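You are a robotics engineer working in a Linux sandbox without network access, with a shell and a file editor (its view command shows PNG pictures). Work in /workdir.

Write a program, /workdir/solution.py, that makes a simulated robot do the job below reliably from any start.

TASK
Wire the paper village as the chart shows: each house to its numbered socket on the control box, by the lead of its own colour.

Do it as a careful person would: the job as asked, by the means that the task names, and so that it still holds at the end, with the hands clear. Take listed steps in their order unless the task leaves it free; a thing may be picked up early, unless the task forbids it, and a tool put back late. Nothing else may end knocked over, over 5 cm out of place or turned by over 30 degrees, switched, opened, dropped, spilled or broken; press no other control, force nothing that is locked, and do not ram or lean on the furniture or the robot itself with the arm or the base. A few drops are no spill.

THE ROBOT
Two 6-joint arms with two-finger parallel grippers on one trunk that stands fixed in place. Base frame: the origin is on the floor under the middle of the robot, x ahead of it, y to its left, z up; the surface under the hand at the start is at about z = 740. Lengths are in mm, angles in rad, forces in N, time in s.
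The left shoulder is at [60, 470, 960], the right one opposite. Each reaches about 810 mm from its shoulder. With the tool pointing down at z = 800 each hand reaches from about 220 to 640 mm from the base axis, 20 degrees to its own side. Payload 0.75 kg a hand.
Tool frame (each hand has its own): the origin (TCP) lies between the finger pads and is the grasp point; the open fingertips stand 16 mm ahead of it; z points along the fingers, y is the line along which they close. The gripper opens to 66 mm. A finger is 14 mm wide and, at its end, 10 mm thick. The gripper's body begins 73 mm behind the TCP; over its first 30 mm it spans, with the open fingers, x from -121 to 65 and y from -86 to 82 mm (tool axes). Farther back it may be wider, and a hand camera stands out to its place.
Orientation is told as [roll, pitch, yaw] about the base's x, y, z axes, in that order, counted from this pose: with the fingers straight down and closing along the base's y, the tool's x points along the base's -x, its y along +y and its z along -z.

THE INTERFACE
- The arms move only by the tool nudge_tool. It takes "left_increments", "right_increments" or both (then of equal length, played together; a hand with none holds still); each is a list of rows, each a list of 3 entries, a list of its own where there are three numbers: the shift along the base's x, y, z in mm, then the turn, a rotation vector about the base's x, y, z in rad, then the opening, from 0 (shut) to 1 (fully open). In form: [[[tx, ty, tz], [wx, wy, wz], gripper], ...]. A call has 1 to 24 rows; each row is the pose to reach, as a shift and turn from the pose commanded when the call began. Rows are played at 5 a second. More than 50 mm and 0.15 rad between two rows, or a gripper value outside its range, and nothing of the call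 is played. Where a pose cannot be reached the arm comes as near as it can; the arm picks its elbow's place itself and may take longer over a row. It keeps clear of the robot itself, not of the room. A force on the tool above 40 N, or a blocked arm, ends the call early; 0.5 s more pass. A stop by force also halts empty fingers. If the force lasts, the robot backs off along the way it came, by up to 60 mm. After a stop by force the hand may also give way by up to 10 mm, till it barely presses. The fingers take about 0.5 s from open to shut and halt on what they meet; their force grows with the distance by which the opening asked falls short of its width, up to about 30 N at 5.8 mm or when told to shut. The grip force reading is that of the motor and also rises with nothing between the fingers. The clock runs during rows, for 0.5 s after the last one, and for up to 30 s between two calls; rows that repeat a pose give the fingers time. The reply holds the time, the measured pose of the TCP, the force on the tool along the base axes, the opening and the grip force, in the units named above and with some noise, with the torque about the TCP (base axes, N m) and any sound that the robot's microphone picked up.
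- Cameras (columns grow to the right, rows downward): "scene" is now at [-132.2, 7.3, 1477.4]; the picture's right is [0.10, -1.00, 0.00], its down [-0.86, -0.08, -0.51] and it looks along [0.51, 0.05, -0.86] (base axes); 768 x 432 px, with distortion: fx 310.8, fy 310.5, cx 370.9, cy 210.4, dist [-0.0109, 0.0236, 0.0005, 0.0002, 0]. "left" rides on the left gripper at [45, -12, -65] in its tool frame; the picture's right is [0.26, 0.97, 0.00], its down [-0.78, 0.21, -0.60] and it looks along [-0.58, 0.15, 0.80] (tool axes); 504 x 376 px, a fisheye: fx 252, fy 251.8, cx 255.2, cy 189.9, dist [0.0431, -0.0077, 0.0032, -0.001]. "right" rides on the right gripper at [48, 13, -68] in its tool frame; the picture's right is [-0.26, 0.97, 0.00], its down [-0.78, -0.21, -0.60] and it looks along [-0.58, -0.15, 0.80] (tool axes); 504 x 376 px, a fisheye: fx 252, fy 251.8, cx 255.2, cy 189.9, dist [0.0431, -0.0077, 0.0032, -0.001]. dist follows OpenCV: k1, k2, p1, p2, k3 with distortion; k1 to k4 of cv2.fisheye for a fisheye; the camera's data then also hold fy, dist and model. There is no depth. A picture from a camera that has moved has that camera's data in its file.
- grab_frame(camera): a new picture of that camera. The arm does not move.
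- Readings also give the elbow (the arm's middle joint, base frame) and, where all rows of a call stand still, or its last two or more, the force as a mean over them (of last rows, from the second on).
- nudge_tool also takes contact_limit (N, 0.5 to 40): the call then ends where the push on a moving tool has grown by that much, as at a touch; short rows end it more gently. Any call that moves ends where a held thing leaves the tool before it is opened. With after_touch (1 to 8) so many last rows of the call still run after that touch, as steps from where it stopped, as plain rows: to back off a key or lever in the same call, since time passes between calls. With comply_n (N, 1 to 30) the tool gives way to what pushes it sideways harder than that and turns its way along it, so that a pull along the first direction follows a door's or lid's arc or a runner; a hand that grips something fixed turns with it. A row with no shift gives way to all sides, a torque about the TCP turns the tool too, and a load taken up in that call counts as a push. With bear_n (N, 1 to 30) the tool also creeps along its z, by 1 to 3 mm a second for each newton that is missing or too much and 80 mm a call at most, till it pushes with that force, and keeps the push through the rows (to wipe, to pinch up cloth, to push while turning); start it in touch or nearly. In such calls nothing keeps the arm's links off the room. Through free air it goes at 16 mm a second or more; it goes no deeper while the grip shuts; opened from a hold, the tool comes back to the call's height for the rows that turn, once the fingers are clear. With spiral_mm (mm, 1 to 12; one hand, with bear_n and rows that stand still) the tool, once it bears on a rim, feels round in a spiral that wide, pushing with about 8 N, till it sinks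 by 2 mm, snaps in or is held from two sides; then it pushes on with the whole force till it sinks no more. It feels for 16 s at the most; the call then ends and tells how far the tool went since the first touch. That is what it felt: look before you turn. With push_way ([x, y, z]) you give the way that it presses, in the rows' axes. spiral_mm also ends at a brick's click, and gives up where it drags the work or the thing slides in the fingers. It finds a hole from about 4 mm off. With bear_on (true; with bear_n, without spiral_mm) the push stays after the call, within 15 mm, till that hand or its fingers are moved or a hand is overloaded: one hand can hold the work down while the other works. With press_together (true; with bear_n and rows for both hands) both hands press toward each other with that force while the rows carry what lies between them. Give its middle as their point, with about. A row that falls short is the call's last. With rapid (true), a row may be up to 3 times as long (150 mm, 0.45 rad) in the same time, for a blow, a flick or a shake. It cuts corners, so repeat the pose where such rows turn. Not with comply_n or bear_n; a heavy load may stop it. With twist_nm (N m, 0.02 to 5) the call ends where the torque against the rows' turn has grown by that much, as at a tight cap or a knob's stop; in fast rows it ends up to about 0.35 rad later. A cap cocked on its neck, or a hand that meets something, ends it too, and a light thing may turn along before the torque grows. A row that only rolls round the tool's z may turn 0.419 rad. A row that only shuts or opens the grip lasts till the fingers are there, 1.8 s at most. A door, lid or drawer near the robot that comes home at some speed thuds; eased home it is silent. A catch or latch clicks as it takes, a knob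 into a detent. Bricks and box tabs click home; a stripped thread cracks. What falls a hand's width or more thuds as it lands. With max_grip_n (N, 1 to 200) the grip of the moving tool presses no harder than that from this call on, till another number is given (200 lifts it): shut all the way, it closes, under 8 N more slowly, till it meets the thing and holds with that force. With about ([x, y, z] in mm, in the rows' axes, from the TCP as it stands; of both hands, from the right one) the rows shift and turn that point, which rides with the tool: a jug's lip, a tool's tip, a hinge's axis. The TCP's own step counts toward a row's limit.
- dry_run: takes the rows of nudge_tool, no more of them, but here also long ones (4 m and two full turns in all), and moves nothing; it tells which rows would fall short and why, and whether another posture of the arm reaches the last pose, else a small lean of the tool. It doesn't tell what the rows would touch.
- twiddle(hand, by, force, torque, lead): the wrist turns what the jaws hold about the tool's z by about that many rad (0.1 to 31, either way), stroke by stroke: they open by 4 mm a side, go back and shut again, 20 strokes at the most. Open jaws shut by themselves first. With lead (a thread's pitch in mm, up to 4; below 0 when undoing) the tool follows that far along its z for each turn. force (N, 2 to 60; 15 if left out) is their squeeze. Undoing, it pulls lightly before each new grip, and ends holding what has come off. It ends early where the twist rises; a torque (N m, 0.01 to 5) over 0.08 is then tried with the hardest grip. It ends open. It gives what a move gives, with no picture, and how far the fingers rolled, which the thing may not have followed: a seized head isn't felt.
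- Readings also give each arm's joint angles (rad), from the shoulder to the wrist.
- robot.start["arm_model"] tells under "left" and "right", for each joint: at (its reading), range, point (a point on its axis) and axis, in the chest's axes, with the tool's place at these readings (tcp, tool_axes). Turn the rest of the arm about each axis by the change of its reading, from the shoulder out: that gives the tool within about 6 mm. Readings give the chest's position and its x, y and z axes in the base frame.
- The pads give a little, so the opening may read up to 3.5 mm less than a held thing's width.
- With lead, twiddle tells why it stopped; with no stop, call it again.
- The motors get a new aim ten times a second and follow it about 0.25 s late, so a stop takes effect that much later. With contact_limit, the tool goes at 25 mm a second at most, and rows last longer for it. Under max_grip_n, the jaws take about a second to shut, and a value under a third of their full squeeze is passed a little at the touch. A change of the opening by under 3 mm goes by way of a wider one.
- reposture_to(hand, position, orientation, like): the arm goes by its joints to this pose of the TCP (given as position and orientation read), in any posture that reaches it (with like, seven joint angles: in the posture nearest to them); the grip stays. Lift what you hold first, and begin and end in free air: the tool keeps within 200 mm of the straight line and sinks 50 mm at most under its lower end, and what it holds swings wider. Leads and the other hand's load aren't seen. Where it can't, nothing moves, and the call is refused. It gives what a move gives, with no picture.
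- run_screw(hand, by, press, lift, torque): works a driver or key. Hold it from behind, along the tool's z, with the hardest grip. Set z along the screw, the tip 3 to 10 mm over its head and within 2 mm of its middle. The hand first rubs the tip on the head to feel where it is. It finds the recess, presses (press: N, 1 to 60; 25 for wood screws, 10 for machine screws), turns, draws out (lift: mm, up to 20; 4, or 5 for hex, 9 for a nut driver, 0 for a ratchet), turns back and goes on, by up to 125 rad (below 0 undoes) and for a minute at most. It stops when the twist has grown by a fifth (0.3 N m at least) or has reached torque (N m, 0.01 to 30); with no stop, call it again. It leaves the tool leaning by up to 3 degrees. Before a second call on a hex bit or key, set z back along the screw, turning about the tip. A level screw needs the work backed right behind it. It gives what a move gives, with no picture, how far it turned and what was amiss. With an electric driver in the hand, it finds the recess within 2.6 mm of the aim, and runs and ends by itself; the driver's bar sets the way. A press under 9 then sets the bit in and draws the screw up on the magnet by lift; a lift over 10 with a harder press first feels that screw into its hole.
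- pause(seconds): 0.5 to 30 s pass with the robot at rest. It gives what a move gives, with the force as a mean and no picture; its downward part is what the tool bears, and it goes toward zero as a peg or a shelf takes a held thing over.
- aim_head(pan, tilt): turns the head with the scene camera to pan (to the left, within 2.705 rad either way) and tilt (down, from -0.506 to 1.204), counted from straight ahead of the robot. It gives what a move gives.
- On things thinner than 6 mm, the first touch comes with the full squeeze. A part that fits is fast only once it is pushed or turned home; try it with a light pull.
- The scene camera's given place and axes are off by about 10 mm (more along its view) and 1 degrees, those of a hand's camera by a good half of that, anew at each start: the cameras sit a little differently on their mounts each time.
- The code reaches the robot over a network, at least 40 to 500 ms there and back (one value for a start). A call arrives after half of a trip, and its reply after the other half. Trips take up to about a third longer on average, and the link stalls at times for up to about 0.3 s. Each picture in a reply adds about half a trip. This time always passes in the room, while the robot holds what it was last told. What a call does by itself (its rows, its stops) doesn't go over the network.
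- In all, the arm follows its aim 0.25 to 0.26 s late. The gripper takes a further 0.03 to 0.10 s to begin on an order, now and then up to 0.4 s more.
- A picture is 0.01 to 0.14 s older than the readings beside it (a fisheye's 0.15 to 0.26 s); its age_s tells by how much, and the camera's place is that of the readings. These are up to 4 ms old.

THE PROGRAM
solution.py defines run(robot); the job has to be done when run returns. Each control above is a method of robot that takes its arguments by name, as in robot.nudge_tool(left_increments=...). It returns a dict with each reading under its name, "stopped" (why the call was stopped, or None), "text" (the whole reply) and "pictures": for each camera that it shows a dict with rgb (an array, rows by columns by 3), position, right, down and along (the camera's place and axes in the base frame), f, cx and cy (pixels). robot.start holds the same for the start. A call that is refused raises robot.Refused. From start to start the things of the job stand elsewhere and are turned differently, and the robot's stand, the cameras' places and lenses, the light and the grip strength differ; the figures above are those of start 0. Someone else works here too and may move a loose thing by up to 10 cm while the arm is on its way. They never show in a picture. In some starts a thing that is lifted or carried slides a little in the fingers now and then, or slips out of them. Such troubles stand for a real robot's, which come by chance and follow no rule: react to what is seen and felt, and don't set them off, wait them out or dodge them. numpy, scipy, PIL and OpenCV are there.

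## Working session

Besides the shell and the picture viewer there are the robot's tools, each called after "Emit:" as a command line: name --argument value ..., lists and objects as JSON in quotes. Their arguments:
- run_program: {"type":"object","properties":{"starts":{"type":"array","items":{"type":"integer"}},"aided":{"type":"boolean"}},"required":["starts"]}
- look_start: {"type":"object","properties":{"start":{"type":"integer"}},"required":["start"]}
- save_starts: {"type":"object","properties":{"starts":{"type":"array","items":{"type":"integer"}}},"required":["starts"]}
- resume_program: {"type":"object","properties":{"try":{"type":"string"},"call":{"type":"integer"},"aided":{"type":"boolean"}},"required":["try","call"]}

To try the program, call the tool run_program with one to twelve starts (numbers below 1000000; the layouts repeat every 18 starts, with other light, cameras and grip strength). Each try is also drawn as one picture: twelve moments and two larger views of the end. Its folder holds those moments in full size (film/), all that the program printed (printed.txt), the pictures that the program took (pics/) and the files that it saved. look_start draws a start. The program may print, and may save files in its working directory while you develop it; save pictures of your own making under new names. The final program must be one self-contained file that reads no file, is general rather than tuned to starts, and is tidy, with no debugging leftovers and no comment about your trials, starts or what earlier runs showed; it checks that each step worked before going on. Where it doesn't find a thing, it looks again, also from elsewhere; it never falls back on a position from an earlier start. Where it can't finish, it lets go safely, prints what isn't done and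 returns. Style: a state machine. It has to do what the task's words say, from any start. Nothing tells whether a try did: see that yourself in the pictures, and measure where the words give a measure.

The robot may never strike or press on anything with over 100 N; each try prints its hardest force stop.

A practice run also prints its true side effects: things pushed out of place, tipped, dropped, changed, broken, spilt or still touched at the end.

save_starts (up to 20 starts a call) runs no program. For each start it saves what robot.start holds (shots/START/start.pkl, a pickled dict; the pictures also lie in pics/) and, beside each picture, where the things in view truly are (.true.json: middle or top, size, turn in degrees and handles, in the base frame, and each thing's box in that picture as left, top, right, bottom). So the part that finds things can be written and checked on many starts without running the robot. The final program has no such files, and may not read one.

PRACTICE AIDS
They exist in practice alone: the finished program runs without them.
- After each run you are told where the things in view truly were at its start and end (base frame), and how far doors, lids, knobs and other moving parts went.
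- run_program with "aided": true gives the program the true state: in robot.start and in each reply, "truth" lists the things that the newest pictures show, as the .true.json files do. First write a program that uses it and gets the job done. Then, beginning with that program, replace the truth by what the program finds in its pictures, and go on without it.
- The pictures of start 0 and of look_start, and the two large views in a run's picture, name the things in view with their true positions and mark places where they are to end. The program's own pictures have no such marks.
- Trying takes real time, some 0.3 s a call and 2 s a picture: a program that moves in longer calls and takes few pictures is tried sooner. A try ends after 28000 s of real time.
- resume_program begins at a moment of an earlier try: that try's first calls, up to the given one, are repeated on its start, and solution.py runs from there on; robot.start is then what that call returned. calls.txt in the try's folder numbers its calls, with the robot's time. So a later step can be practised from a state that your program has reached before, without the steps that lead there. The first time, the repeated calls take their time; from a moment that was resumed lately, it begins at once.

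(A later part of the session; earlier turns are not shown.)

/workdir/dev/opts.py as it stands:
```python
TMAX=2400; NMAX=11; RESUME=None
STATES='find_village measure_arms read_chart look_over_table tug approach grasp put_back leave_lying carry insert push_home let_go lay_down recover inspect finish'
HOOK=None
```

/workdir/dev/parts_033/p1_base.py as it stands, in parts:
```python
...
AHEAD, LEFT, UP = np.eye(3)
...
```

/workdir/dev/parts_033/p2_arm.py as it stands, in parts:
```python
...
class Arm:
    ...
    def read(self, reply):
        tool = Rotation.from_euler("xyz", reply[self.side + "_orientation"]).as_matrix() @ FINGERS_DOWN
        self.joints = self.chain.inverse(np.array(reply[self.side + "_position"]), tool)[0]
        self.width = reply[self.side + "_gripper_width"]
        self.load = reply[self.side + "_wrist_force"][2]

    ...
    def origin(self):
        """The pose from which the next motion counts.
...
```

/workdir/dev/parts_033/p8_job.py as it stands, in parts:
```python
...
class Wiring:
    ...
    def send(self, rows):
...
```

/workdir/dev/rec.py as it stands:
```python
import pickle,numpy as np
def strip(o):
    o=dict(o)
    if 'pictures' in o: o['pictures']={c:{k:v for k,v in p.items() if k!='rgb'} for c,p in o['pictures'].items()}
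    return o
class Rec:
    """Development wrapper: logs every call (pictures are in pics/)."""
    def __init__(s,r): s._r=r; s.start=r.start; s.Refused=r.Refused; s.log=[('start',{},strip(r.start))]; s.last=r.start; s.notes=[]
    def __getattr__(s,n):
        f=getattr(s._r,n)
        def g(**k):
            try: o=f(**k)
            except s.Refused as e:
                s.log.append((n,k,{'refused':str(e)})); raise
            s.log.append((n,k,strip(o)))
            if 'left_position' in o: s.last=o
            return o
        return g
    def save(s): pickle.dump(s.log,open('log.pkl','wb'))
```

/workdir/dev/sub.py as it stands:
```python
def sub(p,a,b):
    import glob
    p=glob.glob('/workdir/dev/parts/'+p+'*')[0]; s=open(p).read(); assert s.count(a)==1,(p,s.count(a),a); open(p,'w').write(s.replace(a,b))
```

```bash
cd /workdir/dev; for r in 1015:283 86:201 1076:205; do s=${r%%:*}; c=${r##*:}; echo "=== $s $c"; grep "^$c t" -B12 -A6 ../runs/033_start$s/trace.txt | cut -c1-330 | head -24; done
```

```text
=== 1015 283
272 t598    l 2 [455.9 278.9 775.9   0.   25.6   0. ] e [ 2.   1.  -0.6  0.2  0.   0.1] F [-2.2  0.8  1.3] w 20.4
273 t599    l 4 [442.7 279.8 806.8   0.2  25.7   0.1] e [ 3.  -0.1  3.   0.   0.4 -0.3] F [ 4.8 -1.8 -4.1] w 20.4
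274 t599    seat 0 red gap 0.75 
274 t599 == look_over_table  cpu 170
275 t603    l 13 [ 340.4  173.7 1030.   -15.   -11.     0. ] e [ 3.8 -2.  -0.2  0.3 -0.3  0.3] F [-5.   4.4 -2.4] w 20.4
277 t603 == approach left green hole 3 [322.1 367.8 746.5] yaw 79 L0.61 stance [25.  0.] cost 41.7 cpu 171
277 t603    plugs g(227,-148,0|-100 0.62) g(322,367,0|78 0.61)
278 t609    l 13 [331.2 282.  932.8  38.6   9.4   0.1] e [-0.4 -0.7  5.7 -0.1  0.8 -0.1] F [ 5.1 -3.6  0.4] w 24.7
279 t612    l 12 [321.5 364.8 792.5  78.5  25.    0. ] e [-0.6 -0.2 -0.7 -0.5  0.8  0.2] F [ 0.4 -1.3  2.2] w 24.7
280 t612 == grasp left green hole 3 [321.9 368.5 746.5] yaw 80 L0.78 stance [25.  0.] cost 0.0 cpu 172
281 t615    l 4 [321.3 365.6 758.5  80.   25.    0. ] e [-1.2  0.6  0.7  0.1  0.2  0.1] F [-0.7  0.6  2.8] w 24.7
282 t616    l 4 [321.3 365.6 745.   80.   25.    0. ] e [ 0.4  0.5  2.6  0.3  0.1 -0.4] F [-4.9  1.7 14.9] w 25.1
283 t617    l 2 [318.6 366.3 747.5  80.7  25.4  -0.2] e [0. 0. 0. 0. 0. 0.] F [-6.9  0.8 16.5] w 11.6 stopped in row 1 (left hand): the force on the tool passed its limit at 40 N (the readings are from after the stop); the commanded pose is now the measured one
283 t617 !! hindered: stopped in row 1 (left hand): the force on the tool passed its limit at 40 N (the readings are from after the stop); the commanded pose is now the measured one
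283 t617 == recover  cpu 172
284 t619    l 5 [314.6 341.6 757.5  80.7  25.4  -0.2] e [ 0.4  1.1  8.5 -0.5 -0.3  0.3] F [-0.9  1.8 -3.3] w 11.6
284 t619 == lay_down  cpu 172
285 t624    l 5 [308.6 322.1 792.5  70.   25.1   0. ] e [0.2 0.9 0.2 0.5 0.3 0.4] F [ 2.5 -2.3 -3.1] w 11.6
286 t626    l 6 [315.4 340.9 749.5  70.   25.1   0. ] e [-0.6  0.  -0.8 -0.3 -0.2 -0.1] F [ 0.2 -1.6  2.6] w 11.6
287 t627    l 2 [315.4 340.9 749.5  70.   25.1   0. ] e [-1.3  0.5 -1.6 -0.1 -0.2 -0. ] F [-0.6 -0.4  1.6] w 23.7
288 t628    l 4 [315.4 340.9 792.5  70.   25.1   0. ] e [ 1.3 -0.2  1.1  0.1  0.  -0.3] F [-0.6  0.2 -3.8] w 23.7
=== 86 201
189 t405    l 23 [ 339.4  173.8 1030.   -15.   -11.     0. ] e [ 0.6 -3.2 -4.  -0.6 -0.1  0.3] F [-4.1  4.2 -2. ] w 19.7
189 t405    r 23 [ 335.4 -266.2 1030.    15.   -11.    -0. ] e [ 3.2  3.4  5.3 -0.4 -3.1  0.2] F [-5.5 -3.5 -2.6] w 24.1
192 t413    l 8 [409.7 213.2 980.   10.  -15.    0. ] e [ 1.9  0.3 -1.   0.5  0.5 -0. ] F [-2.9  2.2  0.2] w 19.7
192 t413    r 8 [ 405.1 -306.8  980.   -10.   -15.    -0. ] e [ 0.8  2.   0.6 -0.2  0.3 -0.5] F [-5.8 -2.4 -1.3] w 24.1
194 t413 == approach right pink hole 9 [ 375.6 -419.1  746.5] yaw -94 L0.60 stance [25.  0.] cost 19.7 cpu 163
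194 t413    plugs r(318,-392,0|-84 0.70) r(275,134,0|94 0.69) g(261,266,0|85 0.65) g(222,-261,0|-94 0.59) b(374,-155,0|-28 0.66) b(429,235,0|77 0.61) p(327,103,0|111 0.61) p(375,-419,0|-93 0.60)
195 t420    l 8 [ 339.4  173.8 1030.   -15.   -11.     0. ] e [-2.3 -1.4 -1.8 -0.1 -0.5  0. ] F [ 0.1 -0.2 -3. ] w 19.7
196 t423    r 13 [ 369.6 -371.5  908.3  -60.3    9.2   -0.1] e [-1.4  1.3  6.9  0.7  0.8 -0. ] F [4.8 2.4 0.2] w 24.1
197 t426    r 12 [ 375.8 -416.1  792.5  -93.6   25.     0. ] e [-3.2 -0.8 -2.2  0.2  1.  -0.5] F [-4.5 -1.4  1.9] w 24.1
198 t426 == grasp right pink hole 9 [ 377.9 -416.9  746.5] yaw -94 L0.79 stance [25.  0.] cost 0.2 cpu 164
199 t428    r 4 [ 378.  -414.   758.5  -93.6   25.     0. ] e [-1.4 -0.8 -0.4  0.1 -0.2 -0.2] F [-4.9 -0.7  2.5] w 24.1
200 t430    r 4 [ 378.  -414.   745.   -93.6   25.     0. ] e [ 0.1 -0.3  3.7 -0.2  0.2  0.4] F [-7.4 -2.2 14.7] w 24.9
201 t430    r 2 [ 376.  -413.5  748.9  -93.8   25.5    0.1] e [0. 0. 0. 0. 0. 0.] F [-8.6 -1.1 15.9] w 19.0 stopped in row 1 (right hand): the force on the tool passed its limit at 40 N (the readings are from after the stop); the commanded pose is now the measured one
201 t430 !! hindered: stopped in row 1 (right hand): the force on the tool passed its limit at 40 N (the readings are from after the stop); the commanded pose is now the measured one
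201 t430 == recover  cpu 164
202 t432    r 2 [ 376.  -413.5  748.9  -93.8   25.5    0.1] e [ 1.5  0.3 -0.2  0.2 -0.2  0.3] F [1.8 1.  2.4] w 24.0
203 t433    r 4 [ 378.2 -398.2  780.3  -93.6   25.3    0.4] e [-1.9 -0.7  7.8 -0.5  0.2 -0.3] F [-0.3 -0.4 -4.5] w 24.2
203 t433 == inspect  cpu 164
204 t439    l 24 [440.  242.9 930.    0.    0.    0. ] e [-1.   4.  -9.4  0.6 -1.5  0.8] F [0.  0.1 2.3] w 19.7
204 t439    r 24 [ 434.8 -337.1  930.     0.     0.    -0. ] e [ 0.6  0.2 -2.6 -0.3 -2.3  0.3] F [-5.4 -1.4 -0.8] w 24.2
207 t442    l 8 [438.6  82.9 930.   -0.    0.    0. ] e [-2.7 -1.1 -3.5 -0.5  0.2  0.2] F [-7.2  7.  -1.8] w 19.7
=== 1076 205
195 t417    l 4 [372.2  83.8 758.5  90.7  25.    0. ] e [ 0.4  2.   0.2  0.7  0.  -0.1] F [1.2 0.2 3.5] w 24.0
196 t419    l 4 [372.2  83.8 745.   90.7  25.    0. ] e [ 0.9  1.2  5.  -0.4  0.3 -0.2] F [-6.1  7.9  9. ] w 24.3
197 t420    l 2 [372.2  83.8 745.   90.7  25.    0. ] e [-0.5  0.1  4.9 -0.5  0.2 -0.1] F [-6.6 10.1  8.6] w 12.1
198 t422    l 5 [372.2  83.8 792.5  90.7  25.    0. ] e [ 1.2  2.9 -3.9  0.7  0.9  0.6] F [ 0.1  0.6 -4. ] w 12.2
199 t422    hold [ 0.1 -0.5 -2.9  1.5] lean 27 L0.65 holes [] 
199 t422 == carry  cpu 157
200 t427    l 22 [424.    9.4 796.9  -0.4  26.5   0. ] e [ 0.1 -0.1 -1.  -0.5 -2.8 -0. ] F [ 0.9 -0.8  2.8] w 12.2
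200 t427 == insert  cpu 157
201 t429    l 3 [432.    9.4 773.9  -0.4  26.5   0. ] e [-2.6 -0.3 -1.   0.1 -0.1  0.1] F [ 1.  -1.7  2.4] w 12.0
202 t429    hold [-1.6 -0.9 -1.5  2.4] lean 29 L0.66 holes [6] 
203 t431    l 3 [441.1   9.8 776.5  -0.4  28.9   0. ] e [-1.4  0.6 -1.8  0.  -0.2  0. ] F [-2.6  3.4  2.1] w 12.0
204 t432    l 2 [447.1   9.7 776.5  -0.4  28.9   0. ] e [-0.5  0.2 -0.6  0.  -0.3  0.1] F [-5.7  6.8  1.2] w 12.1
205 t432    l 6 [446.6   9.1 775.   -0.5  28.7   0. ] e [0. 0. 0. 0. 0. 0.] F [ 2.4 -4.2 -0.1] w 12.2 stopped in row 1 (left hand): the force on the tool passed its limit at 40 N (the readings are from after the stop); the commanded pose is now the measured one
205 t432 !! push ended early: stopped in row 1 (left hand): the force on the tool passed its limit at 40 N (the readings are from after the stop); the commanded pose is now the measured one
205 t432    press 3 gap 13.4 (0, 1)
206 t434    l 4 [428.1   9.9 775.5  -0.4  28.9   0. ] e [ 1.8  0.9  7.7  0.1 -0.3  0.2] F [ 5.7 -9.5 -3.8] w 12.2
207 t435    l 2 [434.1   9.8 772.5  -0.4  28.9   0. ] e [ 0.7  1.8  2.6 -0.1  0.2 -0.2] F [-4.6  6.6  2.5] w 12.2
208 t435    hold [-0.8 -0.7 -2.   0. ] lean 29 L0.68 holes [6] 
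209 t437    l 2 [440.    9.7 778.5  -0.4  28.9   0. ] e [-1.5 -0.   0.5  0.2 -0.3 -0. ] F [-5.   7.4  1.2] w 12.0
210 t438    l 2 [446.    9.6 778.5  -0.4  28.9   0. ] e [-1.8 -0.7 -1.  -0.2  0.1  0.3] F [-5.5  7.7  2.2] w 11.8
211 t440    l 6 [452.5   9.6 778.5  -0.4  28.9   0. ] e [-1.9 -0.7 -0.9 -0.  -0.2  0.1] F [-9.1  8.   1. ] w 11.8
```

```bash
cd /workdir/dev; cat > t62.py <<'EOF'
import re,glob,numpy as np
rows=[]
for f in sorted(glob.glob('../runs/0[23]*/trace.txt')):
    L=open(f).read().split('\n')
    for i,l in enumerate(L):
        if '== grasp' in l:
            seq=[]
            for m in L[i+1:i+12]:
                if '==' in m or 'hold' in m: break
                g=re.search(r' ([lr]) (\d+) \[(.*?)\] e \[(.*?)\] F \[(.*?)\] w ([\d.]+)(.*)',m)
                if g: seq.append((int(g[2]),np.array(g[3].split(),float),np.array(g[4].split(),float),np.array(g[5].split(),float),float(g[6]),g[7]))
            k=next((j for j,s in enumerate(seq) if s[4]<21 or 'force' in s[5]),None)
            if k is None or k==0: continue
            hold=next((m for m in L[i+1:i+14] if ' hold ' in m),'')
            g=re.search(r'hold \[(.*?)\]',hold)
            hz=float(g[1].split()[2]) if g else np.nan
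            rows.append((f[8:22],seq[k-1][3][2],seq[k][3][2],seq[k][4],'force' in seq[k][5],hz,seq[k-1][0]==2 and seq[k-2][3][2]>15))
R=np.array([r[1:] for r in rows],float)
print(len(R))
for lo,hi in((-9,5.5),(5.5,7),(7,9),(9,11),(11,13),(13,15),(15,40)):
    m=(R[:,0]>=lo)&(R[:,0]<hi); print(lo,hi,m.sum(),'stops',R[m,3].sum(),'after',R[m,1].mean().round(1),R[m,1].max(),'badw',((R[m,2]<8)|(R[m,2]>14.5)).sum(),'hz',np.nanmean(R[m,4]).round(2),np.nanstd(R[m,4]).round(2),'relieved',R[m,5].sum())
for r in rows:
    if r[4]: print(r)
EOF
python t62.py
```

```text
418
-9 5.5 15 stops 0.0 after 3.1 7.3 badw 4 hz -4.82 3.24 relieved 9.0
5.5 7 59 stops 0.0 after 6.3 9.2 badw 0 hz -0.84 2.28 relieved 1.0
7 9 115 stops 0.0 after 7.9 13.6 badw 0 hz -1.08 1.5 relieved 2.0
9 11 89 stops 0.0 after 9.7 14.4 badw 1 hz -1.36 1.82 relieved 6.0
11 13 82 stops 0.0 after 10.5 15.6 badw 2 hz -2.12 2.15 relieved 18.0
13 15 55 stops 2.0 after 12.1 18.0 badw 1 hz -2.86 2.1 relieved 13.0
15 40 3 stops 0.0 after 12.2 14.6 badw 0 hz -5.6 0.5 relieved 3.0
('033_start1015/', np.float64(14.9), np.float64(16.5), 11.6, True, nan, False)
('033_start86/tr', np.float64(14.7), np.float64(15.9), 19.0, True, nan, False)
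```

```bash
cd /workdir/dev; python - <<'EOF'
from sub import sub
sub('p8',"""        if arm.load > 15:
            self.send({arm: arm.rows([arm.origin()] * 2, -UP, 10 - arm.load)})""","""        if arm.load > 13:
            self.send({arm: arm.rows([arm.origin()] * 2, -UP, 9 - arm.load)})""")
EOF
cat t39.py; python t39.py 033_start89 033_start1020 033_start1074 033_start1010 033_start83; cat build.sh
```

```text
import glob,cv2,sys
from lib import sheet,label
ims=[]
for r in sys.argv[1:]:
    fs=sorted(glob.glob('/workdir/runs/%s/pics/*right.png'%r),key=lambda f:int(f.split('/')[-1].split('_')[0]))
    for f in fs[-3:]: ims.append(label(cv2.imread(f)[:300,60:,::-1],r[-2:]+' '+f[-13:-4]))
sheet(ims,3,'v/h.png')
#!/bin/sh
cd /workdir/dev; cat parts/p*.py > /workdir/solution.py
[ "$1" = final ] || cat trace.py >> /workdir/solution.py
python -m py_compile /workdir/solution.py
```

View /workdir/dev/v/h.png

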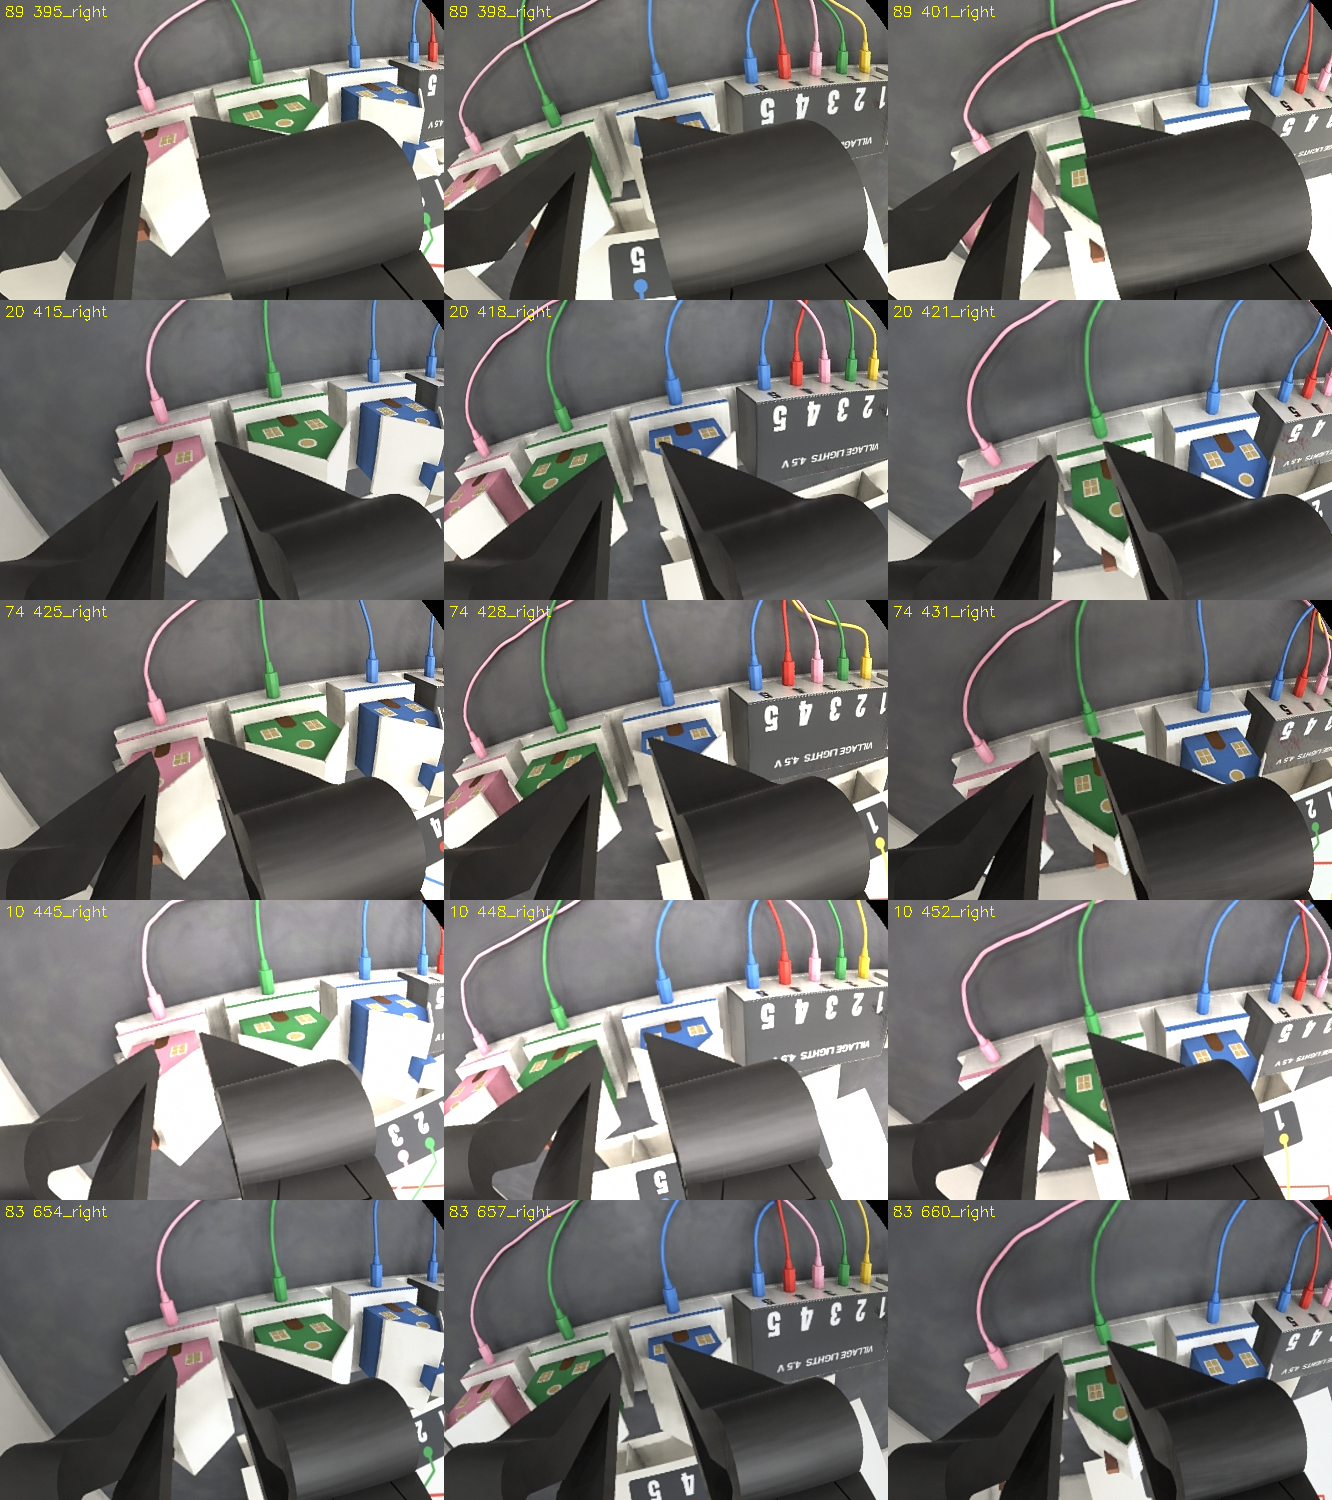

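```bash
cd /workdir/dev; ./build.sh final; python lint.py; cp ../solution.py solution_034.py; wc -l ../solution.py; grep -n "dev\|trace\|open(" ../solution.py
```

```text
attrs never read set()
1595 lines
1594 ../solution.py
```

Emit:
run_program --starts '[90,91,92,93,94,95,96,97,98,99,100,101]'

```text
start 90: the program ran to its end; ended at 883 s after 459 calls; force stops 0; side effects: none; picture: runs/034_start90/film.png
truly, at the start (base frame, mm): green lead middle [228.0, -10.0, 743.0]; green plug middle [230.0, 253.0, 746.0], turned 0.0 degrees; green plug middle [226.0, -273.0, 746.0], turned 0.0 degrees; red lead middle [382.0, -164.0, 743.0]; red plug middle [422.0, 94.0, 746.0], turned -1.0 degrees; red plug middle [331.0, -421.0, 746.0], turned -11.0 degrees; pink lead middle [370.0, 73.0, 743.0]; pink plug middle [421.0, 330.0, 747.0], turned -9.0 degrees; pink plug middle [316.0, -182.0, 746.0], turned -2.0 degrees; yellow lead middle [323.0, -30.0, 743.0]; yellow plug middle [292.0, 229.0, 746.0], turned 10.0 degrees; yellow plug middle [372.0, -288.0, 746.0], turned 6.0 degrees; blue lead middle [432.0, -84.0, 743.0]; blue plug middle [443.0, 179.0, 746.0], turned -1.0 degrees; blue plug middle [421.0, -346.0, 746.0], turned -2.0 degrees; wiring chart middle [683.0, -10.0, 903.0], turned -91.0 degrees
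truly, at the end (base frame, mm): green lead middle [342.0, -103.0, 756.0]; green plug middle [458.0, 46.0, 774.0], turned -90.0 degrees; green plug middle [458.0, -260.0, 775.0], turned -12.0 degrees; red lead middle [359.0, 93.0, 759.0]; red plug middle [458.0, 280.0, 774.0], turned -87.0 degrees; red plug middle [458.0, -26.0, 774.0], turned 90.0 degrees; pink lead middle [370.0, -169.0, 762.0]; pink plug middle [458.0, 10.0, 774.0], turned 91.0 degrees; yellow lead middle [364.0, 54.0, 759.0]; yellow plug middle [458.0, 170.0, 774.0], turned -90.0 degrees; yellow plug middle [458.0, 82.0, 774.0], turned -88.0 degrees; blue lead middle [359.0, -41.0, 758.0]; blue plug middle [458.0, -62.0, 774.0], turned 90.0 degrees; blue plug middle [457.0, -150.0, 774.0], turned 90.0 degrees; wiring chart middle [683.0, -10.0, 903.0], turned -91.0 degrees
houses: red yellow blue green pink - sockets 1 to 5: yellow green pink red blue
blue lead: plug lies badly in the fingers
push ended early: stopped in row 3 (left hand): the held thing left the tool; the commanded pose is now the measured one
pink lead: plug not seen in its seat
pink lead: another lead came up with the plug
pink lead: no plug where it can be picked up
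pink lead: no plug where it can be picked up
green lead: plug lies badly in the fingers
done: every house is wired to its socket

start 91: the program ran to its end; ended at 584 s after 301 calls; force stops 0; side effects: none; picture: runs/034_start91/film.png
truly, at the start (base frame, mm): green lead middle [250.0, 18.0, 743.0]; green plug middle [257.0, 280.0, 746.0], turned -1.0 degrees; green plug middle [244.0, -245.0, 746.0], turned -1.0 degrees; red lead middle [310.0, -199.0, 743.0]; red plug middle [262.0, 57.0, 746.0], turned 23.0 degrees; red plug middle [327.0, -460.0, 747.0], turned 3.0 degrees; pink lead middle [308.0, 7.0, 743.0]; pink plug middle [305.0, 269.0, 747.0], turned 2.0 degrees; pink plug middle [280.0, -252.0, 747.0], turned -21.0 degrees; yellow lead middle [380.0, -169.0, 743.0]; yellow plug middle [352.0, 93.0, 746.0], turned 6.0 degrees; yellow plug middle [409.0, -430.0, 746.0], turned 6.0 degrees; blue lead middle [432.0, -75.0, 743.0]; blue plug middle [433.0, 188.0, 746.0], turned 0.0 degrees; blue plug middle [430.0, -337.0, 746.0], turned 0.0 degrees
truly, at the end (base frame, mm): green lead middle [342.0, -102.0, 754.0]; green plug middle [458.0, 46.0, 774.0], turned -91.0 degrees; green plug middle [457.0, -260.0, 773.0], turned -159.0 degrees; red lead middle [348.0, 110.0, 754.0]; red plug middle [458.0, 280.0, 774.0], turned 89.0 degrees; red plug middle [458.0, -26.0, 774.0], turned 92.0 degrees; pink lead middle [372.0, -165.0, 753.0]; pink plug middle [458.0, 10.0, 774.0], turned -90.0 degrees; pink plug middle [458.0, -370.0, 774.0], turned -103.0 degrees; yellow lead middle [381.0, 42.0, 756.0]; yellow plug middle [458.0, 170.0, 774.0], turned 88.0 degrees; yellow plug middle [458.0, 82.0, 774.0], turned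 91.0 degrees; blue lead middle [353.0, -38.0, 754.0]; blue plug middle [457.0, -61.0, 774.0], turned -92.0 degrees; blue plug middle [458.0, -150.0, 774.0], turned 95.0 degrees; wiring chart middle [705.0, -58.0, 903.0], turned -90.0 degrees
houses: red yellow blue green pink - sockets 1 to 5: yellow green pink red blue
push ended early: stopped in row 6 (right hand): the arm was blocked; the commanded pose is now the measured one
done: every house is wired to its socket

start 92: the program ran to its end; ended at 661 s after 346 calls; force stops 0; side effects: none; picture: runs/034_start92/film.png
truly, at the start (base frame, mm): green lead middle [242.0, -161.0, 743.0]; green plug middle [247.0, 101.0, 746.0], turned -1.0 degrees; green plug middle [238.0, -424.0, 746.0], turned -1.0 degrees; red lead middle [322.0, -11.0, 743.0]; red plug middle [313.0, 249.0, 746.0], turned 4.0 degrees; red plug middle [348.0, -271.0, 746.0], turned 9.0 degrees; pink lead middle [285.0, -83.0, 743.0]; pink plug middle [307.0, 178.0, 746.0], turned -5.0 degrees; pink plug middle [262.0, -345.0, 746.0], turned -5.0 degrees; yellow lead middle [347.0, -150.0, 743.0]; yellow plug middle [354.0, 112.0, 746.0], turned 5.0 degrees; yellow plug middle [332.0, -411.0, 746.0], turned -2.0 degrees; blue lead middle [408.0, 10.0, 743.0]; blue plug middle [386.0, 272.0, 746.0], turned 5.0 degrees; blue plug middle [430.0, -252.0, 746.0], turned 5.0 degrees
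truly, at the end (base frame, mm): green lead middle [342.0, -155.0, 755.0]; green plug middle [458.0, -4.0, 774.0], turned -90.0 degrees; green plug middle [457.0, -310.0, 775.0], turned 58.0 degrees; red lead middle [347.0, 65.0, 753.0]; red plug middle [458.0, 230.0, 774.0], turned -87.0 degrees; red plug middle [457.0, -77.0, 775.0], turned 81.0 degrees; pink lead middle [365.0, -229.0, 755.0]; pink plug middle [457.0, -39.0, 774.0], turned -93.0 degrees; yellow lead middle [367.0, -2.0, 756.0]; yellow plug middle [458.0, 120.0, 774.0], turned 90.0 degrees; yellow plug middle [458.0, 32.0, 774.0], turned 89.0 degrees; blue lead middle [354.0, -90.0, 754.0]; blue plug middle [458.0, -112.0, 774.0], turned -91.0 degrees; blue plug middle [458.0, -200.0, 774.0], turned 90.0 degrees
houses: red yellow blue green pink - sockets 1 to 5: yellow green pink red blue
red lead: another lead came up with the plug
green lead: plug lies badly in the fingers
done: every house is wired to its socket

start 93: the program ran to its end; ended at 624 s after 329 calls; force stops 0; side effects: none; picture: runs/034_start93/film.png
truly, at the start (base frame, mm): green lead middle [238.0, -16.0, 743.0]; green plug middle [228.0, 247.0, 746.0], turned 3.0 degrees; green plug middle [250.0, -278.0, 746.0], turned 3.0 degrees; red lead middle [354.0, 42.0, 744.0]; red plug middle [396.0, 301.0, 746.0], turned -11.0 degrees; red plug middle [294.0, -211.0, 747.0], turned -13.0 degrees; pink lead middle [293.0, -23.0, 743.0]; pink plug middle [272.0, 239.0, 746.0], turned 5.0 degrees; pink plug middle [317.0, -284.0, 746.0], turned 5.0 degrees; yellow lead middle [348.0, 4.0, 743.0]; yellow plug middle [327.0, 264.0, 746.0], turned 3.0 degrees; yellow plug middle [355.0, -255.0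, 746.0], turned 0.0 degrees; blue lead middle [433.0, -19.0, 743.0]; blue plug middle [435.0, 243.0, 746.0], turned 0.0 degrees; blue plug middle [431.0, -282.0, 746.0], turned 0.0 degrees
truly, at the end (base frame, mm): green lead middle [342.0, -104.0, 755.0]; green plug middle [458.0, 46.0, 774.0], turned -90.0 degrees; green plug middle [458.0, -260.0, 774.0], turned 101.0 degrees; red lead middle [344.0, 122.0, 752.0]; red plug middle [458.0, 280.0, 774.0], turned -90.0 degrees; red plug middle [458.0, -26.0, 774.0], turned 86.0 degrees; pink lead middle [365.0, -179.0, 755.0]; pink plug middle [458.0, 10.0, 774.0], turned -93.0 degrees; yellow lead middle [344.0, 74.0, 755.0]; yellow plug middle [458.0, 170.0, 774.0], turned -90.0 degrees; yellow plug middle [457.0, 81.0, 774.0], turned -85.0 degrees; blue lead middle [343.0, -54.0, 753.0]; blue plug middle [458.0, -62.0, 774.0], turned -90.0 degrees; blue plug middle [458.0, -150.0, 774.0], turned 90.0 degrees; wiring chart middle [754.0, -177.0, 903.0], turned -84.0 degrees
houses: red yellow blue green pink - sockets 1 to 5: yellow green pink red blue
push ended early: stopped in row 7 (left hand): the arm was blocked; the commanded pose is now the measured one
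done: every house is wired to its socket

start 94: the program ran to its end; ended at 541 s after 279 calls; force stops 0; side effects: none; picture: runs/034_start94/film.png
truly, at the start (base frame, mm): green lead middle [237.0, 3.0, 743.0]; green plug middle [236.0, 266.0, 746.0], turned 1.0 degrees; green plug middle [239.0, -260.0, 746.0], turned 1.0 degrees; red lead middle [280.0, -10.0, 743.0]; red plug middle [280.0, 253.0, 746.0], turned 0.0 degrees; red plug middle [281.0, -273.0, 746.0], turned 0.0 degrees; pink lead middle [318.0, -95.0, 743.0]; pink plug middle [320.0, 168.0, 746.0], turned 0.0 degrees; pink plug middle [315.0, -358.0, 746.0], turned 0.0 degrees; yellow lead middle [360.0, -55.0, 743.0]; yellow plug middle [354.0, 208.0, 746.0], turned 2.0 degrees; yellow plug middle [367.0, -317.0, 746.0], turned 2.0 degrees; blue lead middle [433.0, -66.0, 743.0]; blue plug middle [429.0, 196.0, 746.0], turned 1.0 degrees; blue plug middle [437.0, -329.0, 746.0], turned 1.0 degrees; wiring chart middle [697.0, -18.0, 903.0], turned -88.0 degrees
truly, at the end (base frame, mm): green lead middle [342.0, -102.0, 754.0]; green plug middle [458.0, 46.0, 774.0], turned -91.0 degrees; green plug middle [458.0, -260.0, 774.0], turned -92.0 degrees; red lead middle [343.0, 120.0, 754.0]; red plug middle [458.0, 280.0, 774.0], turned -89.0 degrees; red plug middle [458.0, -26.0, 774.0], turned 90.0 degrees; pink lead middle [370.0, -163.0, 756.0]; pink plug middle [458.0, 10.0, 774.0], turned -92.0 degrees; pink plug middle [458.0, -370.0, 774.0], turned 87.0 degrees; yellow lead middle [374.0, 42.0, 756.0]; yellow plug middle [458.0, 170.0, 774.0], turned -89.0 degrees; yellow plug middle [458.0, 82.0, 774.0], turned 91.0 degrees; blue lead middle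 [357.0, -38.0, 755.0]; blue plug middle [457.0, -61.0, 774.0], turned -92.0 degrees; blue plug middle [458.0, -150.0, 774.0], turned 89.0 degrees; wiring chart middle [697.0, -18.0, 903.0], turned -88.0 degrees
houses: red yellow blue green pink - sockets 1 to 5: yellow green pink red blue
done: every house is wired to its socket

start 95: the program ran to its end; ended at 628 s after 314 calls; force stops 0; side effects: none; picture: runs/034_start95/film.png
truly, at the start (base frame, mm): green lead middle [337.0, -179.0, 743.0]; green plug middle [301.0, 81.0, 746.0], turned 8.0 degrees; green plug middle [373.0, -439.0, 746.0], turned 8.0 degrees; red lead middle [404.0, -230.0, 743.0]; red plug middle [345.0, 26.0, 747.0], turned 11.0 degrees; red plug middle [464.0, -486.0, 746.0], turned 13.0 degrees; pink lead middle [397.0, 36.0, 744.0]; pink plug middle [427.0, 296.0, 746.0], turned -6.0 degrees; pink plug middle [368.0, -224.0, 746.0], turned -1.0 degrees; yellow lead middle [399.0, -90.0, 744.0]; yellow plug middle [423.0, 169.0, 747.0], turned -1.0 degrees; yellow plug middle [381.0, -350.0, 747.0], turned -3.0 degrees; blue lead middle [446.0, -76.0, 743.0]; blue plug middle [455.0, 186.0, 746.0], turned -2.0 degrees; blue plug middle [440.0, -339.0, 746.0], turned 1.0 degrees
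truly, at the end (base frame, mm): green lead middle [392.0, -156.0, 755.0]; green plug middle [508.0, -4.0, 774.0], turned -88.0 degrees; green plug middle [508.0, -310.0, 774.0], turned 81.0 degrees; red lead middle [432.0, 26.0, 758.0]; red plug middle [508.0, 229.0, 774.0], turned -90.0 degrees; red plug middle [507.0, -77.0, 774.0], turned 92.0 degrees; pink lead middle [431.0, -206.0, 761.0]; pink plug middle [508.0, -39.0, 774.0], turned -92.0 degrees; yellow lead middle [427.0, -10.0, 759.0]; yellow plug middle [508.0, 120.0, 773.0], turned 100.0 degrees; yellow plug middle [507.0, 31.0, 774.0], turned 91.0 degrees; blue lead middle [413.0, -109.0, 751.0]; blue plug middle [508.0, -112.0, 774.0], turned -90.0 degrees; blue plug middle [508.0, -200.0, 774.0], turned 90.0 degrees
houses: red yellow blue green pink - sockets 1 to 5: yellow green pink red blue
pink lead: no plug where it can be picked up
done: every house is wired to its socket

start 96: the program ran to its end; ended at 536 s after 283 calls; force stops 0; side effects: none; picture: runs/034_start96/film.png
truly, at the start (base frame, mm): green lead middle [255.0, -53.0, 743.0]; green plug middle [258.0, 210.0, 746.0], turned 0.0 degrees; green plug middle [252.0, -315.0, 746.0], turned 0.0 degrees; red lead middle [339.0, -192.0, 743.0]; red plug middle [299.0, 67.0, 746.0], turned 4.0 degrees; red plug middle [383.0, -450.0, 746.0], turned 9.0 degrees; pink lead middle [324.0, 51.0, 744.0]; pink plug middle [322.0, 313.0, 747.0], turned 2.0 degrees; pink plug middle [342.0, -211.0, 747.0], turned 1.0 degrees; yellow lead middle [327.0, -85.0, 743.0]; yellow plug middle [355.0, 175.0, 746.0], turned -4.0 degrees; yellow plug middle [302.0, -346.0, 746.0], turned -4.0 degrees; blue lead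 middle [430.0, -61.0, 743.0]; blue plug middle [430.0, 201.0, 746.0], turned 0.0 degrees; blue plug middle [430.0, -324.0, 746.0], turned 0.0 degrees
truly, at the end (base frame, mm): green lead middle [341.0, -105.0, 756.0]; green plug middle [458.0, 46.0, 774.0], turned -90.0 degrees; green plug middle [458.0, -260.0, 774.0], turned 84.0 degrees; red lead middle [380.0, 76.0, 758.0]; red plug middle [458.0, 280.0, 774.0], turned -89.0 degrees; red plug middle [458.0, -26.0, 774.0], turned 90.0 degrees; pink lead middle [378.0, -156.0, 759.0]; pink plug middle [458.0, 10.0, 774.0], turned -87.0 degrees; pink plug middle [458.0, -370.0, 774.0], turned 87.0 degrees; yellow lead middle [347.0, 71.0, 753.0]; yellow plug middle [458.0, 170.0, 774.0], turned -83.0 degrees; yellow plug middle [458.0, 82.0, 774.0], turned 91.0 degrees; blue lead middle [333.0, -72.0, 750.0]; blue plug middle [458.0, -62.0, 774.0], turned -90.0 degrees; blue plug middle [457.0, -150.0, 774.0], turned 90.0 degrees; wiring chart middle [747.0, 69.0, 903.0], turned -84.0 degrees
houses: red yellow blue green pink - sockets 1 to 5: yellow green pink red blue
done: every house is wired to its socket

start 97: the program ran to its end; ended at 663 s after 339 calls; force stops 0; side effects: none; picture: runs/034_start97/film.png
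truly, at the start (base frame, mm): green lead middle [274.0, 110.0, 743.0]; green plug middle [321.0, 368.0, 746.0], turned -10.0 degrees; green plug middle [227.0, -149.0, 746.0], turned -10.0 degrees; red lead middle [325.0, -140.0, 743.0]; red plug middle [299.0, 122.0, 746.0], turned 6.0 degrees; red plug middle [350.0, -401.0, 746.0], turned 6.0 degrees; pink lead middle [341.0, 108.0, 743.0]; pink plug middle [361.0, 370.0, 746.0], turned -4.0 degrees; pink plug middle [320.0, -154.0, 746.0], turned -4.0 degrees; yellow lead middle [382.0, -96.0, 743.0]; yellow plug middle [356.0, 164.0, 746.0], turned 6.0 degrees; yellow plug middle [410.0, -356.0, 746.0], turned 5.0 degrees; blue lead middle [415.0, -27.0, 743.0]; blue plug middle [371.0, 232.0, 746.0], turned 2.0 degrees; blue plug middle [459.0, -285.0, 747.0], turned 4.0 degrees
truly, at the end (base frame, mm): green lead middle [343.0, -101.0, 755.0]; green plug middle [458.0, 46.0, 774.0], turned -90.0 degrees; green plug middle [458.0, -260.0, 774.0], turned 90.0 degrees; red lead middle [342.0, 120.0, 755.0]; red plug middle [458.0, 280.0, 774.0], turned 89.0 degrees; red plug middle [458.0, -26.0, 774.0], turned 90.0 degrees; pink lead middle [368.0, -165.0, 756.0]; pink plug middle [458.0, 10.0, 774.0], turned -91.0 degrees; yellow lead middle [374.0, 42.0, 758.0]; yellow plug middle [458.0, 170.0, 773.0], turned 97.0 degrees; yellow plug middle [457.0, 82.0, 774.0], turned 98.0 degrees; blue lead middle [346.0, -48.0, 756.0]; blue plug middle [458.0, -62.0, 774.0], turned -92.0 degrees; blue plug middle [458.0, -150.0, 774.0], turned 90.0 degrees
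houses: red yellow blue green pink - sockets 1 to 5: yellow green pink red blue
yellow lead: plug lies badly in the fingers
green lead: plug lies badly in the fingers
push ended early: stopped in row 7 (left hand): the arm was blocked; the commanded pose is now the measured one
done: every house is wired to its socket

start 98: the program ran to its end; ended at 917 s after 393 calls; force stops 0; side effects: none; picture: runs/034_start98/film.png
truly, at the start (base frame, mm): green lead middle [243.0, -87.0, 743.0]; green plug middle [243.0, 176.0, 746.0], turned 0.0 degrees; green plug middle [244.0, -350.0, 746.0], turned 0.0 degrees; red lead middle [288.0, -84.0, 743.0]; red plug middle [298.0, 178.0, 746.0], turned -2.0 degrees; red plug middle [278.0, -347.0, 746.0], turned -2.0 degrees; pink lead middle [424.0, 31.0, 743.0]; pink plug middle [412.0, 293.0, 746.0], turned 3.0 degrees; pink plug middle [436.0, -232.0, 746.0], turned 3.0 degrees; yellow lead middle [340.0, -56.0, 743.0]; yellow plug middle [334.0, 206.0, 746.0], turned 2.0 degrees; yellow plug middle [346.0, -319.0, 746.0], turned 2.0 degrees; blue lead middle [404.0, -120.0, 743.0]; blue plug middle [385.0, 142.0, 746.0], turned 4.0 degrees; blue plug middle [423.0, -383.0, 746.0], turned 4.0 degrees; wiring chart middle [708.0, -94.0, 903.0], turned -93.0 degrees
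truly, at the end (base frame, mm): green lead middle [342.0, -152.0, 755.0]; green plug middle [458.0, -4.0, 774.0], turned -90.0 degrees; green plug middle [458.0, -310.0, 774.0], turned -84.0 degrees; red lead middle [346.0, 60.0, 755.0]; red plug middle [457.0, 230.0, 774.0], turned -89.0 degrees; red plug middle [458.0, -77.0, 774.0], turned 90.0 degrees; pink lead middle [363.0, -225.0, 755.0]; pink plug middle [458.0, -40.0, 774.0], turned 92.0 degrees; yellow lead middle [366.0, -2.0, 757.0]; yellow plug middle [458.0, 120.0, 774.0], turned -88.0 degrees; yellow plug middle [457.0, 31.0, 774.0], turned 91.0 degrees; blue lead middle [366.0, -82.0, 756.0]; blue plug middle [458.0, -112.0, 774.0], turned -89.0 degrees; blue plug middle [458.0, -200.0, 774.0], turned -89.0 degrees
houses: red yellow blue green pink - sockets 1 to 5: yellow green pink red blue
pink lead: cable not gripped
hindered: stopped in row 5 (right hand): the held thing left the tool; the commanded pose is now the measured one
blue lead: plug not gripped
push ended early: stopped in row 7 (left hand): the arm was blocked; the commanded pose is now the measured one
done: every house is wired to its socket

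start 99: the program ran to its end; ended at 641 s after 292 calls; force stops 0; side effects: none; picture: runs/034_start99/film.png
truly, at the start (base frame, mm): green lead middle [246.0, -126.0, 743.0]; green plug middle [267.0, 134.0, 747.0], turned 0.0 degrees; green plug middle [233.0, -388.0, 746.0], turned -4.0 degrees; red lead middle [248.0, -46.0, 743.0]; red plug middle [226.0, 214.0, 746.0], turned 4.0 degrees; red plug middle [266.0, -306.0, 746.0], turned 3.0 degrees; pink lead middle [344.0, 67.0, 743.0]; pink plug middle [374.0, 328.0, 746.0], turned -7.0 degrees; pink plug middle [313.0, -193.0, 746.0], turned -2.0 degrees; yellow lead middle [326.0, -12.0, 743.0]; yellow plug middle [315.0, 229.0, 746.0], turned -21.0 degrees; yellow plug middle [363.0, -258.0, 746.0], turned -9.0 degrees; blue lead middle [413.0, -120.0, 743.0]; blue plug middle [433.0, 142.0, 746.0], turned -4.0 degrees; blue plug middle [393.0, -382.0, 746.0], turned -4.0 degrees
truly, at the end (base frame, mm): green lead middle [352.0, -85.0, 754.0]; green plug middle [458.0, 46.0, 774.0], turned -90.0 degrees; green plug middle [457.0, -260.0, 774.0], turned 83.0 degrees; red lead middle [360.0, 90.0, 759.0]; red plug middle [458.0, 280.0, 773.0], turned -81.0 degrees; red plug middle [457.0, -27.0, 774.0], turned 86.0 degrees; pink lead middle [367.0, -178.0, 753.0]; pink plug middle [457.0, 10.0, 774.0], turned -91.0 degrees; pink plug middle [458.0, -370.0, 773.0], turned 93.0 degrees; yellow lead middle [345.0, 78.0, 751.0]; yellow plug middle [458.0, 170.0, 774.0], turned -90.0 degrees; yellow plug middle [458.0, 81.0, 774.0], turned -87.0 degrees; blue lead middle [398.0, -125.0, 758.0]; blue plug middle [457.0, -61.0, 774.0], turned -93.0 degrees; blue plug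 middle [457.0, -151.0, 773.0], turned 94.0 degrees
houses: red yellow blue green pink - sockets 1 to 5: yellow green pink red blue
green lead: plug lies badly in the fingers
done: every house is wired to its socket

start 100: the program ran to its end; ended at 593 s after 329 calls; force stops 0; side effects: none; picture: runs/034_start100/film.png
truly, at the start (base frame, mm): green lead middle [315.0, 55.0, 743.0]; green plug middle [333.0, 317.0, 746.0], turned -4.0 degrees; green plug middle [296.0, -207.0, 746.0], turned -4.0 degrees; red lead middle [394.0, -151.0, 743.0]; red plug middle [337.0, 105.0, 746.0], turned 10.0 degrees; red plug middle [450.0, -406.0, 746.0], turned 12.0 degrees; pink lead middle [349.0, -137.0, 743.0]; pink plug middle [379.0, 123.0, 746.0], turned -4.0 degrees; pink plug middle [322.0, -398.0, 746.0], turned -6.0 degrees; yellow lead middle [401.0, -50.0, 743.0]; yellow plug middle [412.0, 212.0, 746.0], turned -2.0 degrees; yellow plug middle [385.0, -310.0, 746.0], turned 5.0 degrees; blue lead middle [477.0, -50.0, 743.0]; blue plug middle [471.0, 212.0, 746.0], turned 1.0 degrees; blue plug middle [483.0, -313.0, 746.0], turned 1.0 degrees
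truly, at the end (base frame, mm): green lead middle [393.0, -102.0, 754.0]; green plug middle [508.0, 46.0, 774.0], turned -91.0 degrees; green plug middle [508.0, -260.0, 774.0], turned 90.0 degrees; red lead middle [405.0, 95.0, 753.0]; red plug middle [508.0, 280.0, 774.0], turned -89.0 degrees; red plug middle [508.0, -26.0, 774.0], turned 90.0 degrees; pink lead middle [413.0, -177.0, 753.0]; pink plug middle [507.0, 10.0, 773.0], turned -86.0 degrees; pink plug middle [508.0, -370.0, 774.0], turned 91.0 degrees; yellow lead middle [406.0, 63.0, 756.0]; yellow plug middle [508.0, 170.0, 774.0], turned -84.0 degrees; yellow plug middle [507.0, 81.0, 774.0], turned 145.0 degrees; blue lead middle [408.0, -33.0, 753.0]; blue plug middle [507.0, -61.0, 774.0], turned -92.0 degrees; blue plug middle [508.0, -150.0, 774.0], turned -90.0 degrees
houses: red yellow blue green pink - sockets 1 to 5: yellow green pink red blue
yellow lead: another lead came up with the plug
done: every house is wired to its socket

start 101: the program ran to its end; ended at 633 s after 344 calls; force stops 0; side effects: none; picture: runs/034_start101/film.png
truly, at the start (base frame, mm): green lead middle [239.0, -61.0, 743.0]; green plug middle [235.0, 202.0, 746.0], turned 1.0 degrees; green plug middle [242.0, -324.0, 746.0], turned 1.0 degrees; red lead middle [277.0, -35.0, 743.0]; red plug middle [273.0, 227.0, 746.0], turned 1.0 degrees; red plug middle [282.0, -298.0, 746.0], turned 1.0 degrees; pink lead middle [335.0, -138.0, 743.0]; pink plug middle [334.0, 125.0, 746.0], turned 0.0 degrees; pink plug middle [335.0, -401.0, 746.0], turned 0.0 degrees; yellow lead middle [416.0, -138.0, 744.0]; yellow plug middle [429.0, 123.0, 746.0], turned -3.0 degrees; yellow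 plug middle [402.0, -397.0, 746.0], turned -1.0 degrees; blue lead middle [396.0, -57.0, 743.0]; blue plug middle [361.0, 200.0, 746.0], turned 8.0 degrees; blue plug middle [441.0, -314.0, 747.0], turned 3.0 degrees; wiring chart middle [735.0, -115.0, 903.0], turned -82.0 degrees
truly, at the end (base frame, mm): green lead middle [342.0, -104.0, 754.0]; green plug middle [458.0, 46.0, 774.0], turned -89.0 degrees; green plug middle [458.0, -260.0, 774.0], turned 135.0 degrees; red lead middle [345.0, 116.0, 754.0]; red plug middle [458.0, 280.0, 774.0], turned -89.0 degrees; red plug middle [458.0, -26.0, 774.0], turned 90.0 degrees; pink lead middle [373.0, -167.0, 751.0]; pink plug middle [458.0, 10.0, 774.0], turned -89.0 degrees; pink plug middle [458.0, -370.0, 773.0], turned 97.0 degrees; yellow lead middle [377.0, 37.0, 754.0]; yellow plug middle [457.0, 170.0, 773.0], turned 89.0 degrees; yellow plug middle [457.0, 81.0, 774.0], turned 92.0 degrees; blue lead middle [343.0, -48.0, 754.0]; blue plug middle [457.0, -62.0, 773.0], turned 76.0 degrees; blue plug middle [458.0, -150.0, 774.0], turned 90.0 degrees
houses: red yellow blue green pink - sockets 1 to 5: yellow green pink red blue
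done: every house is wired to its socket
```

```bash
cd /workdir/dev; cmp ../solution.py solution_034.py && echo same; python t39.py 034_start90 034_start92 034_start93 034_start95 034_start97 034_start98
```

```text
same
```

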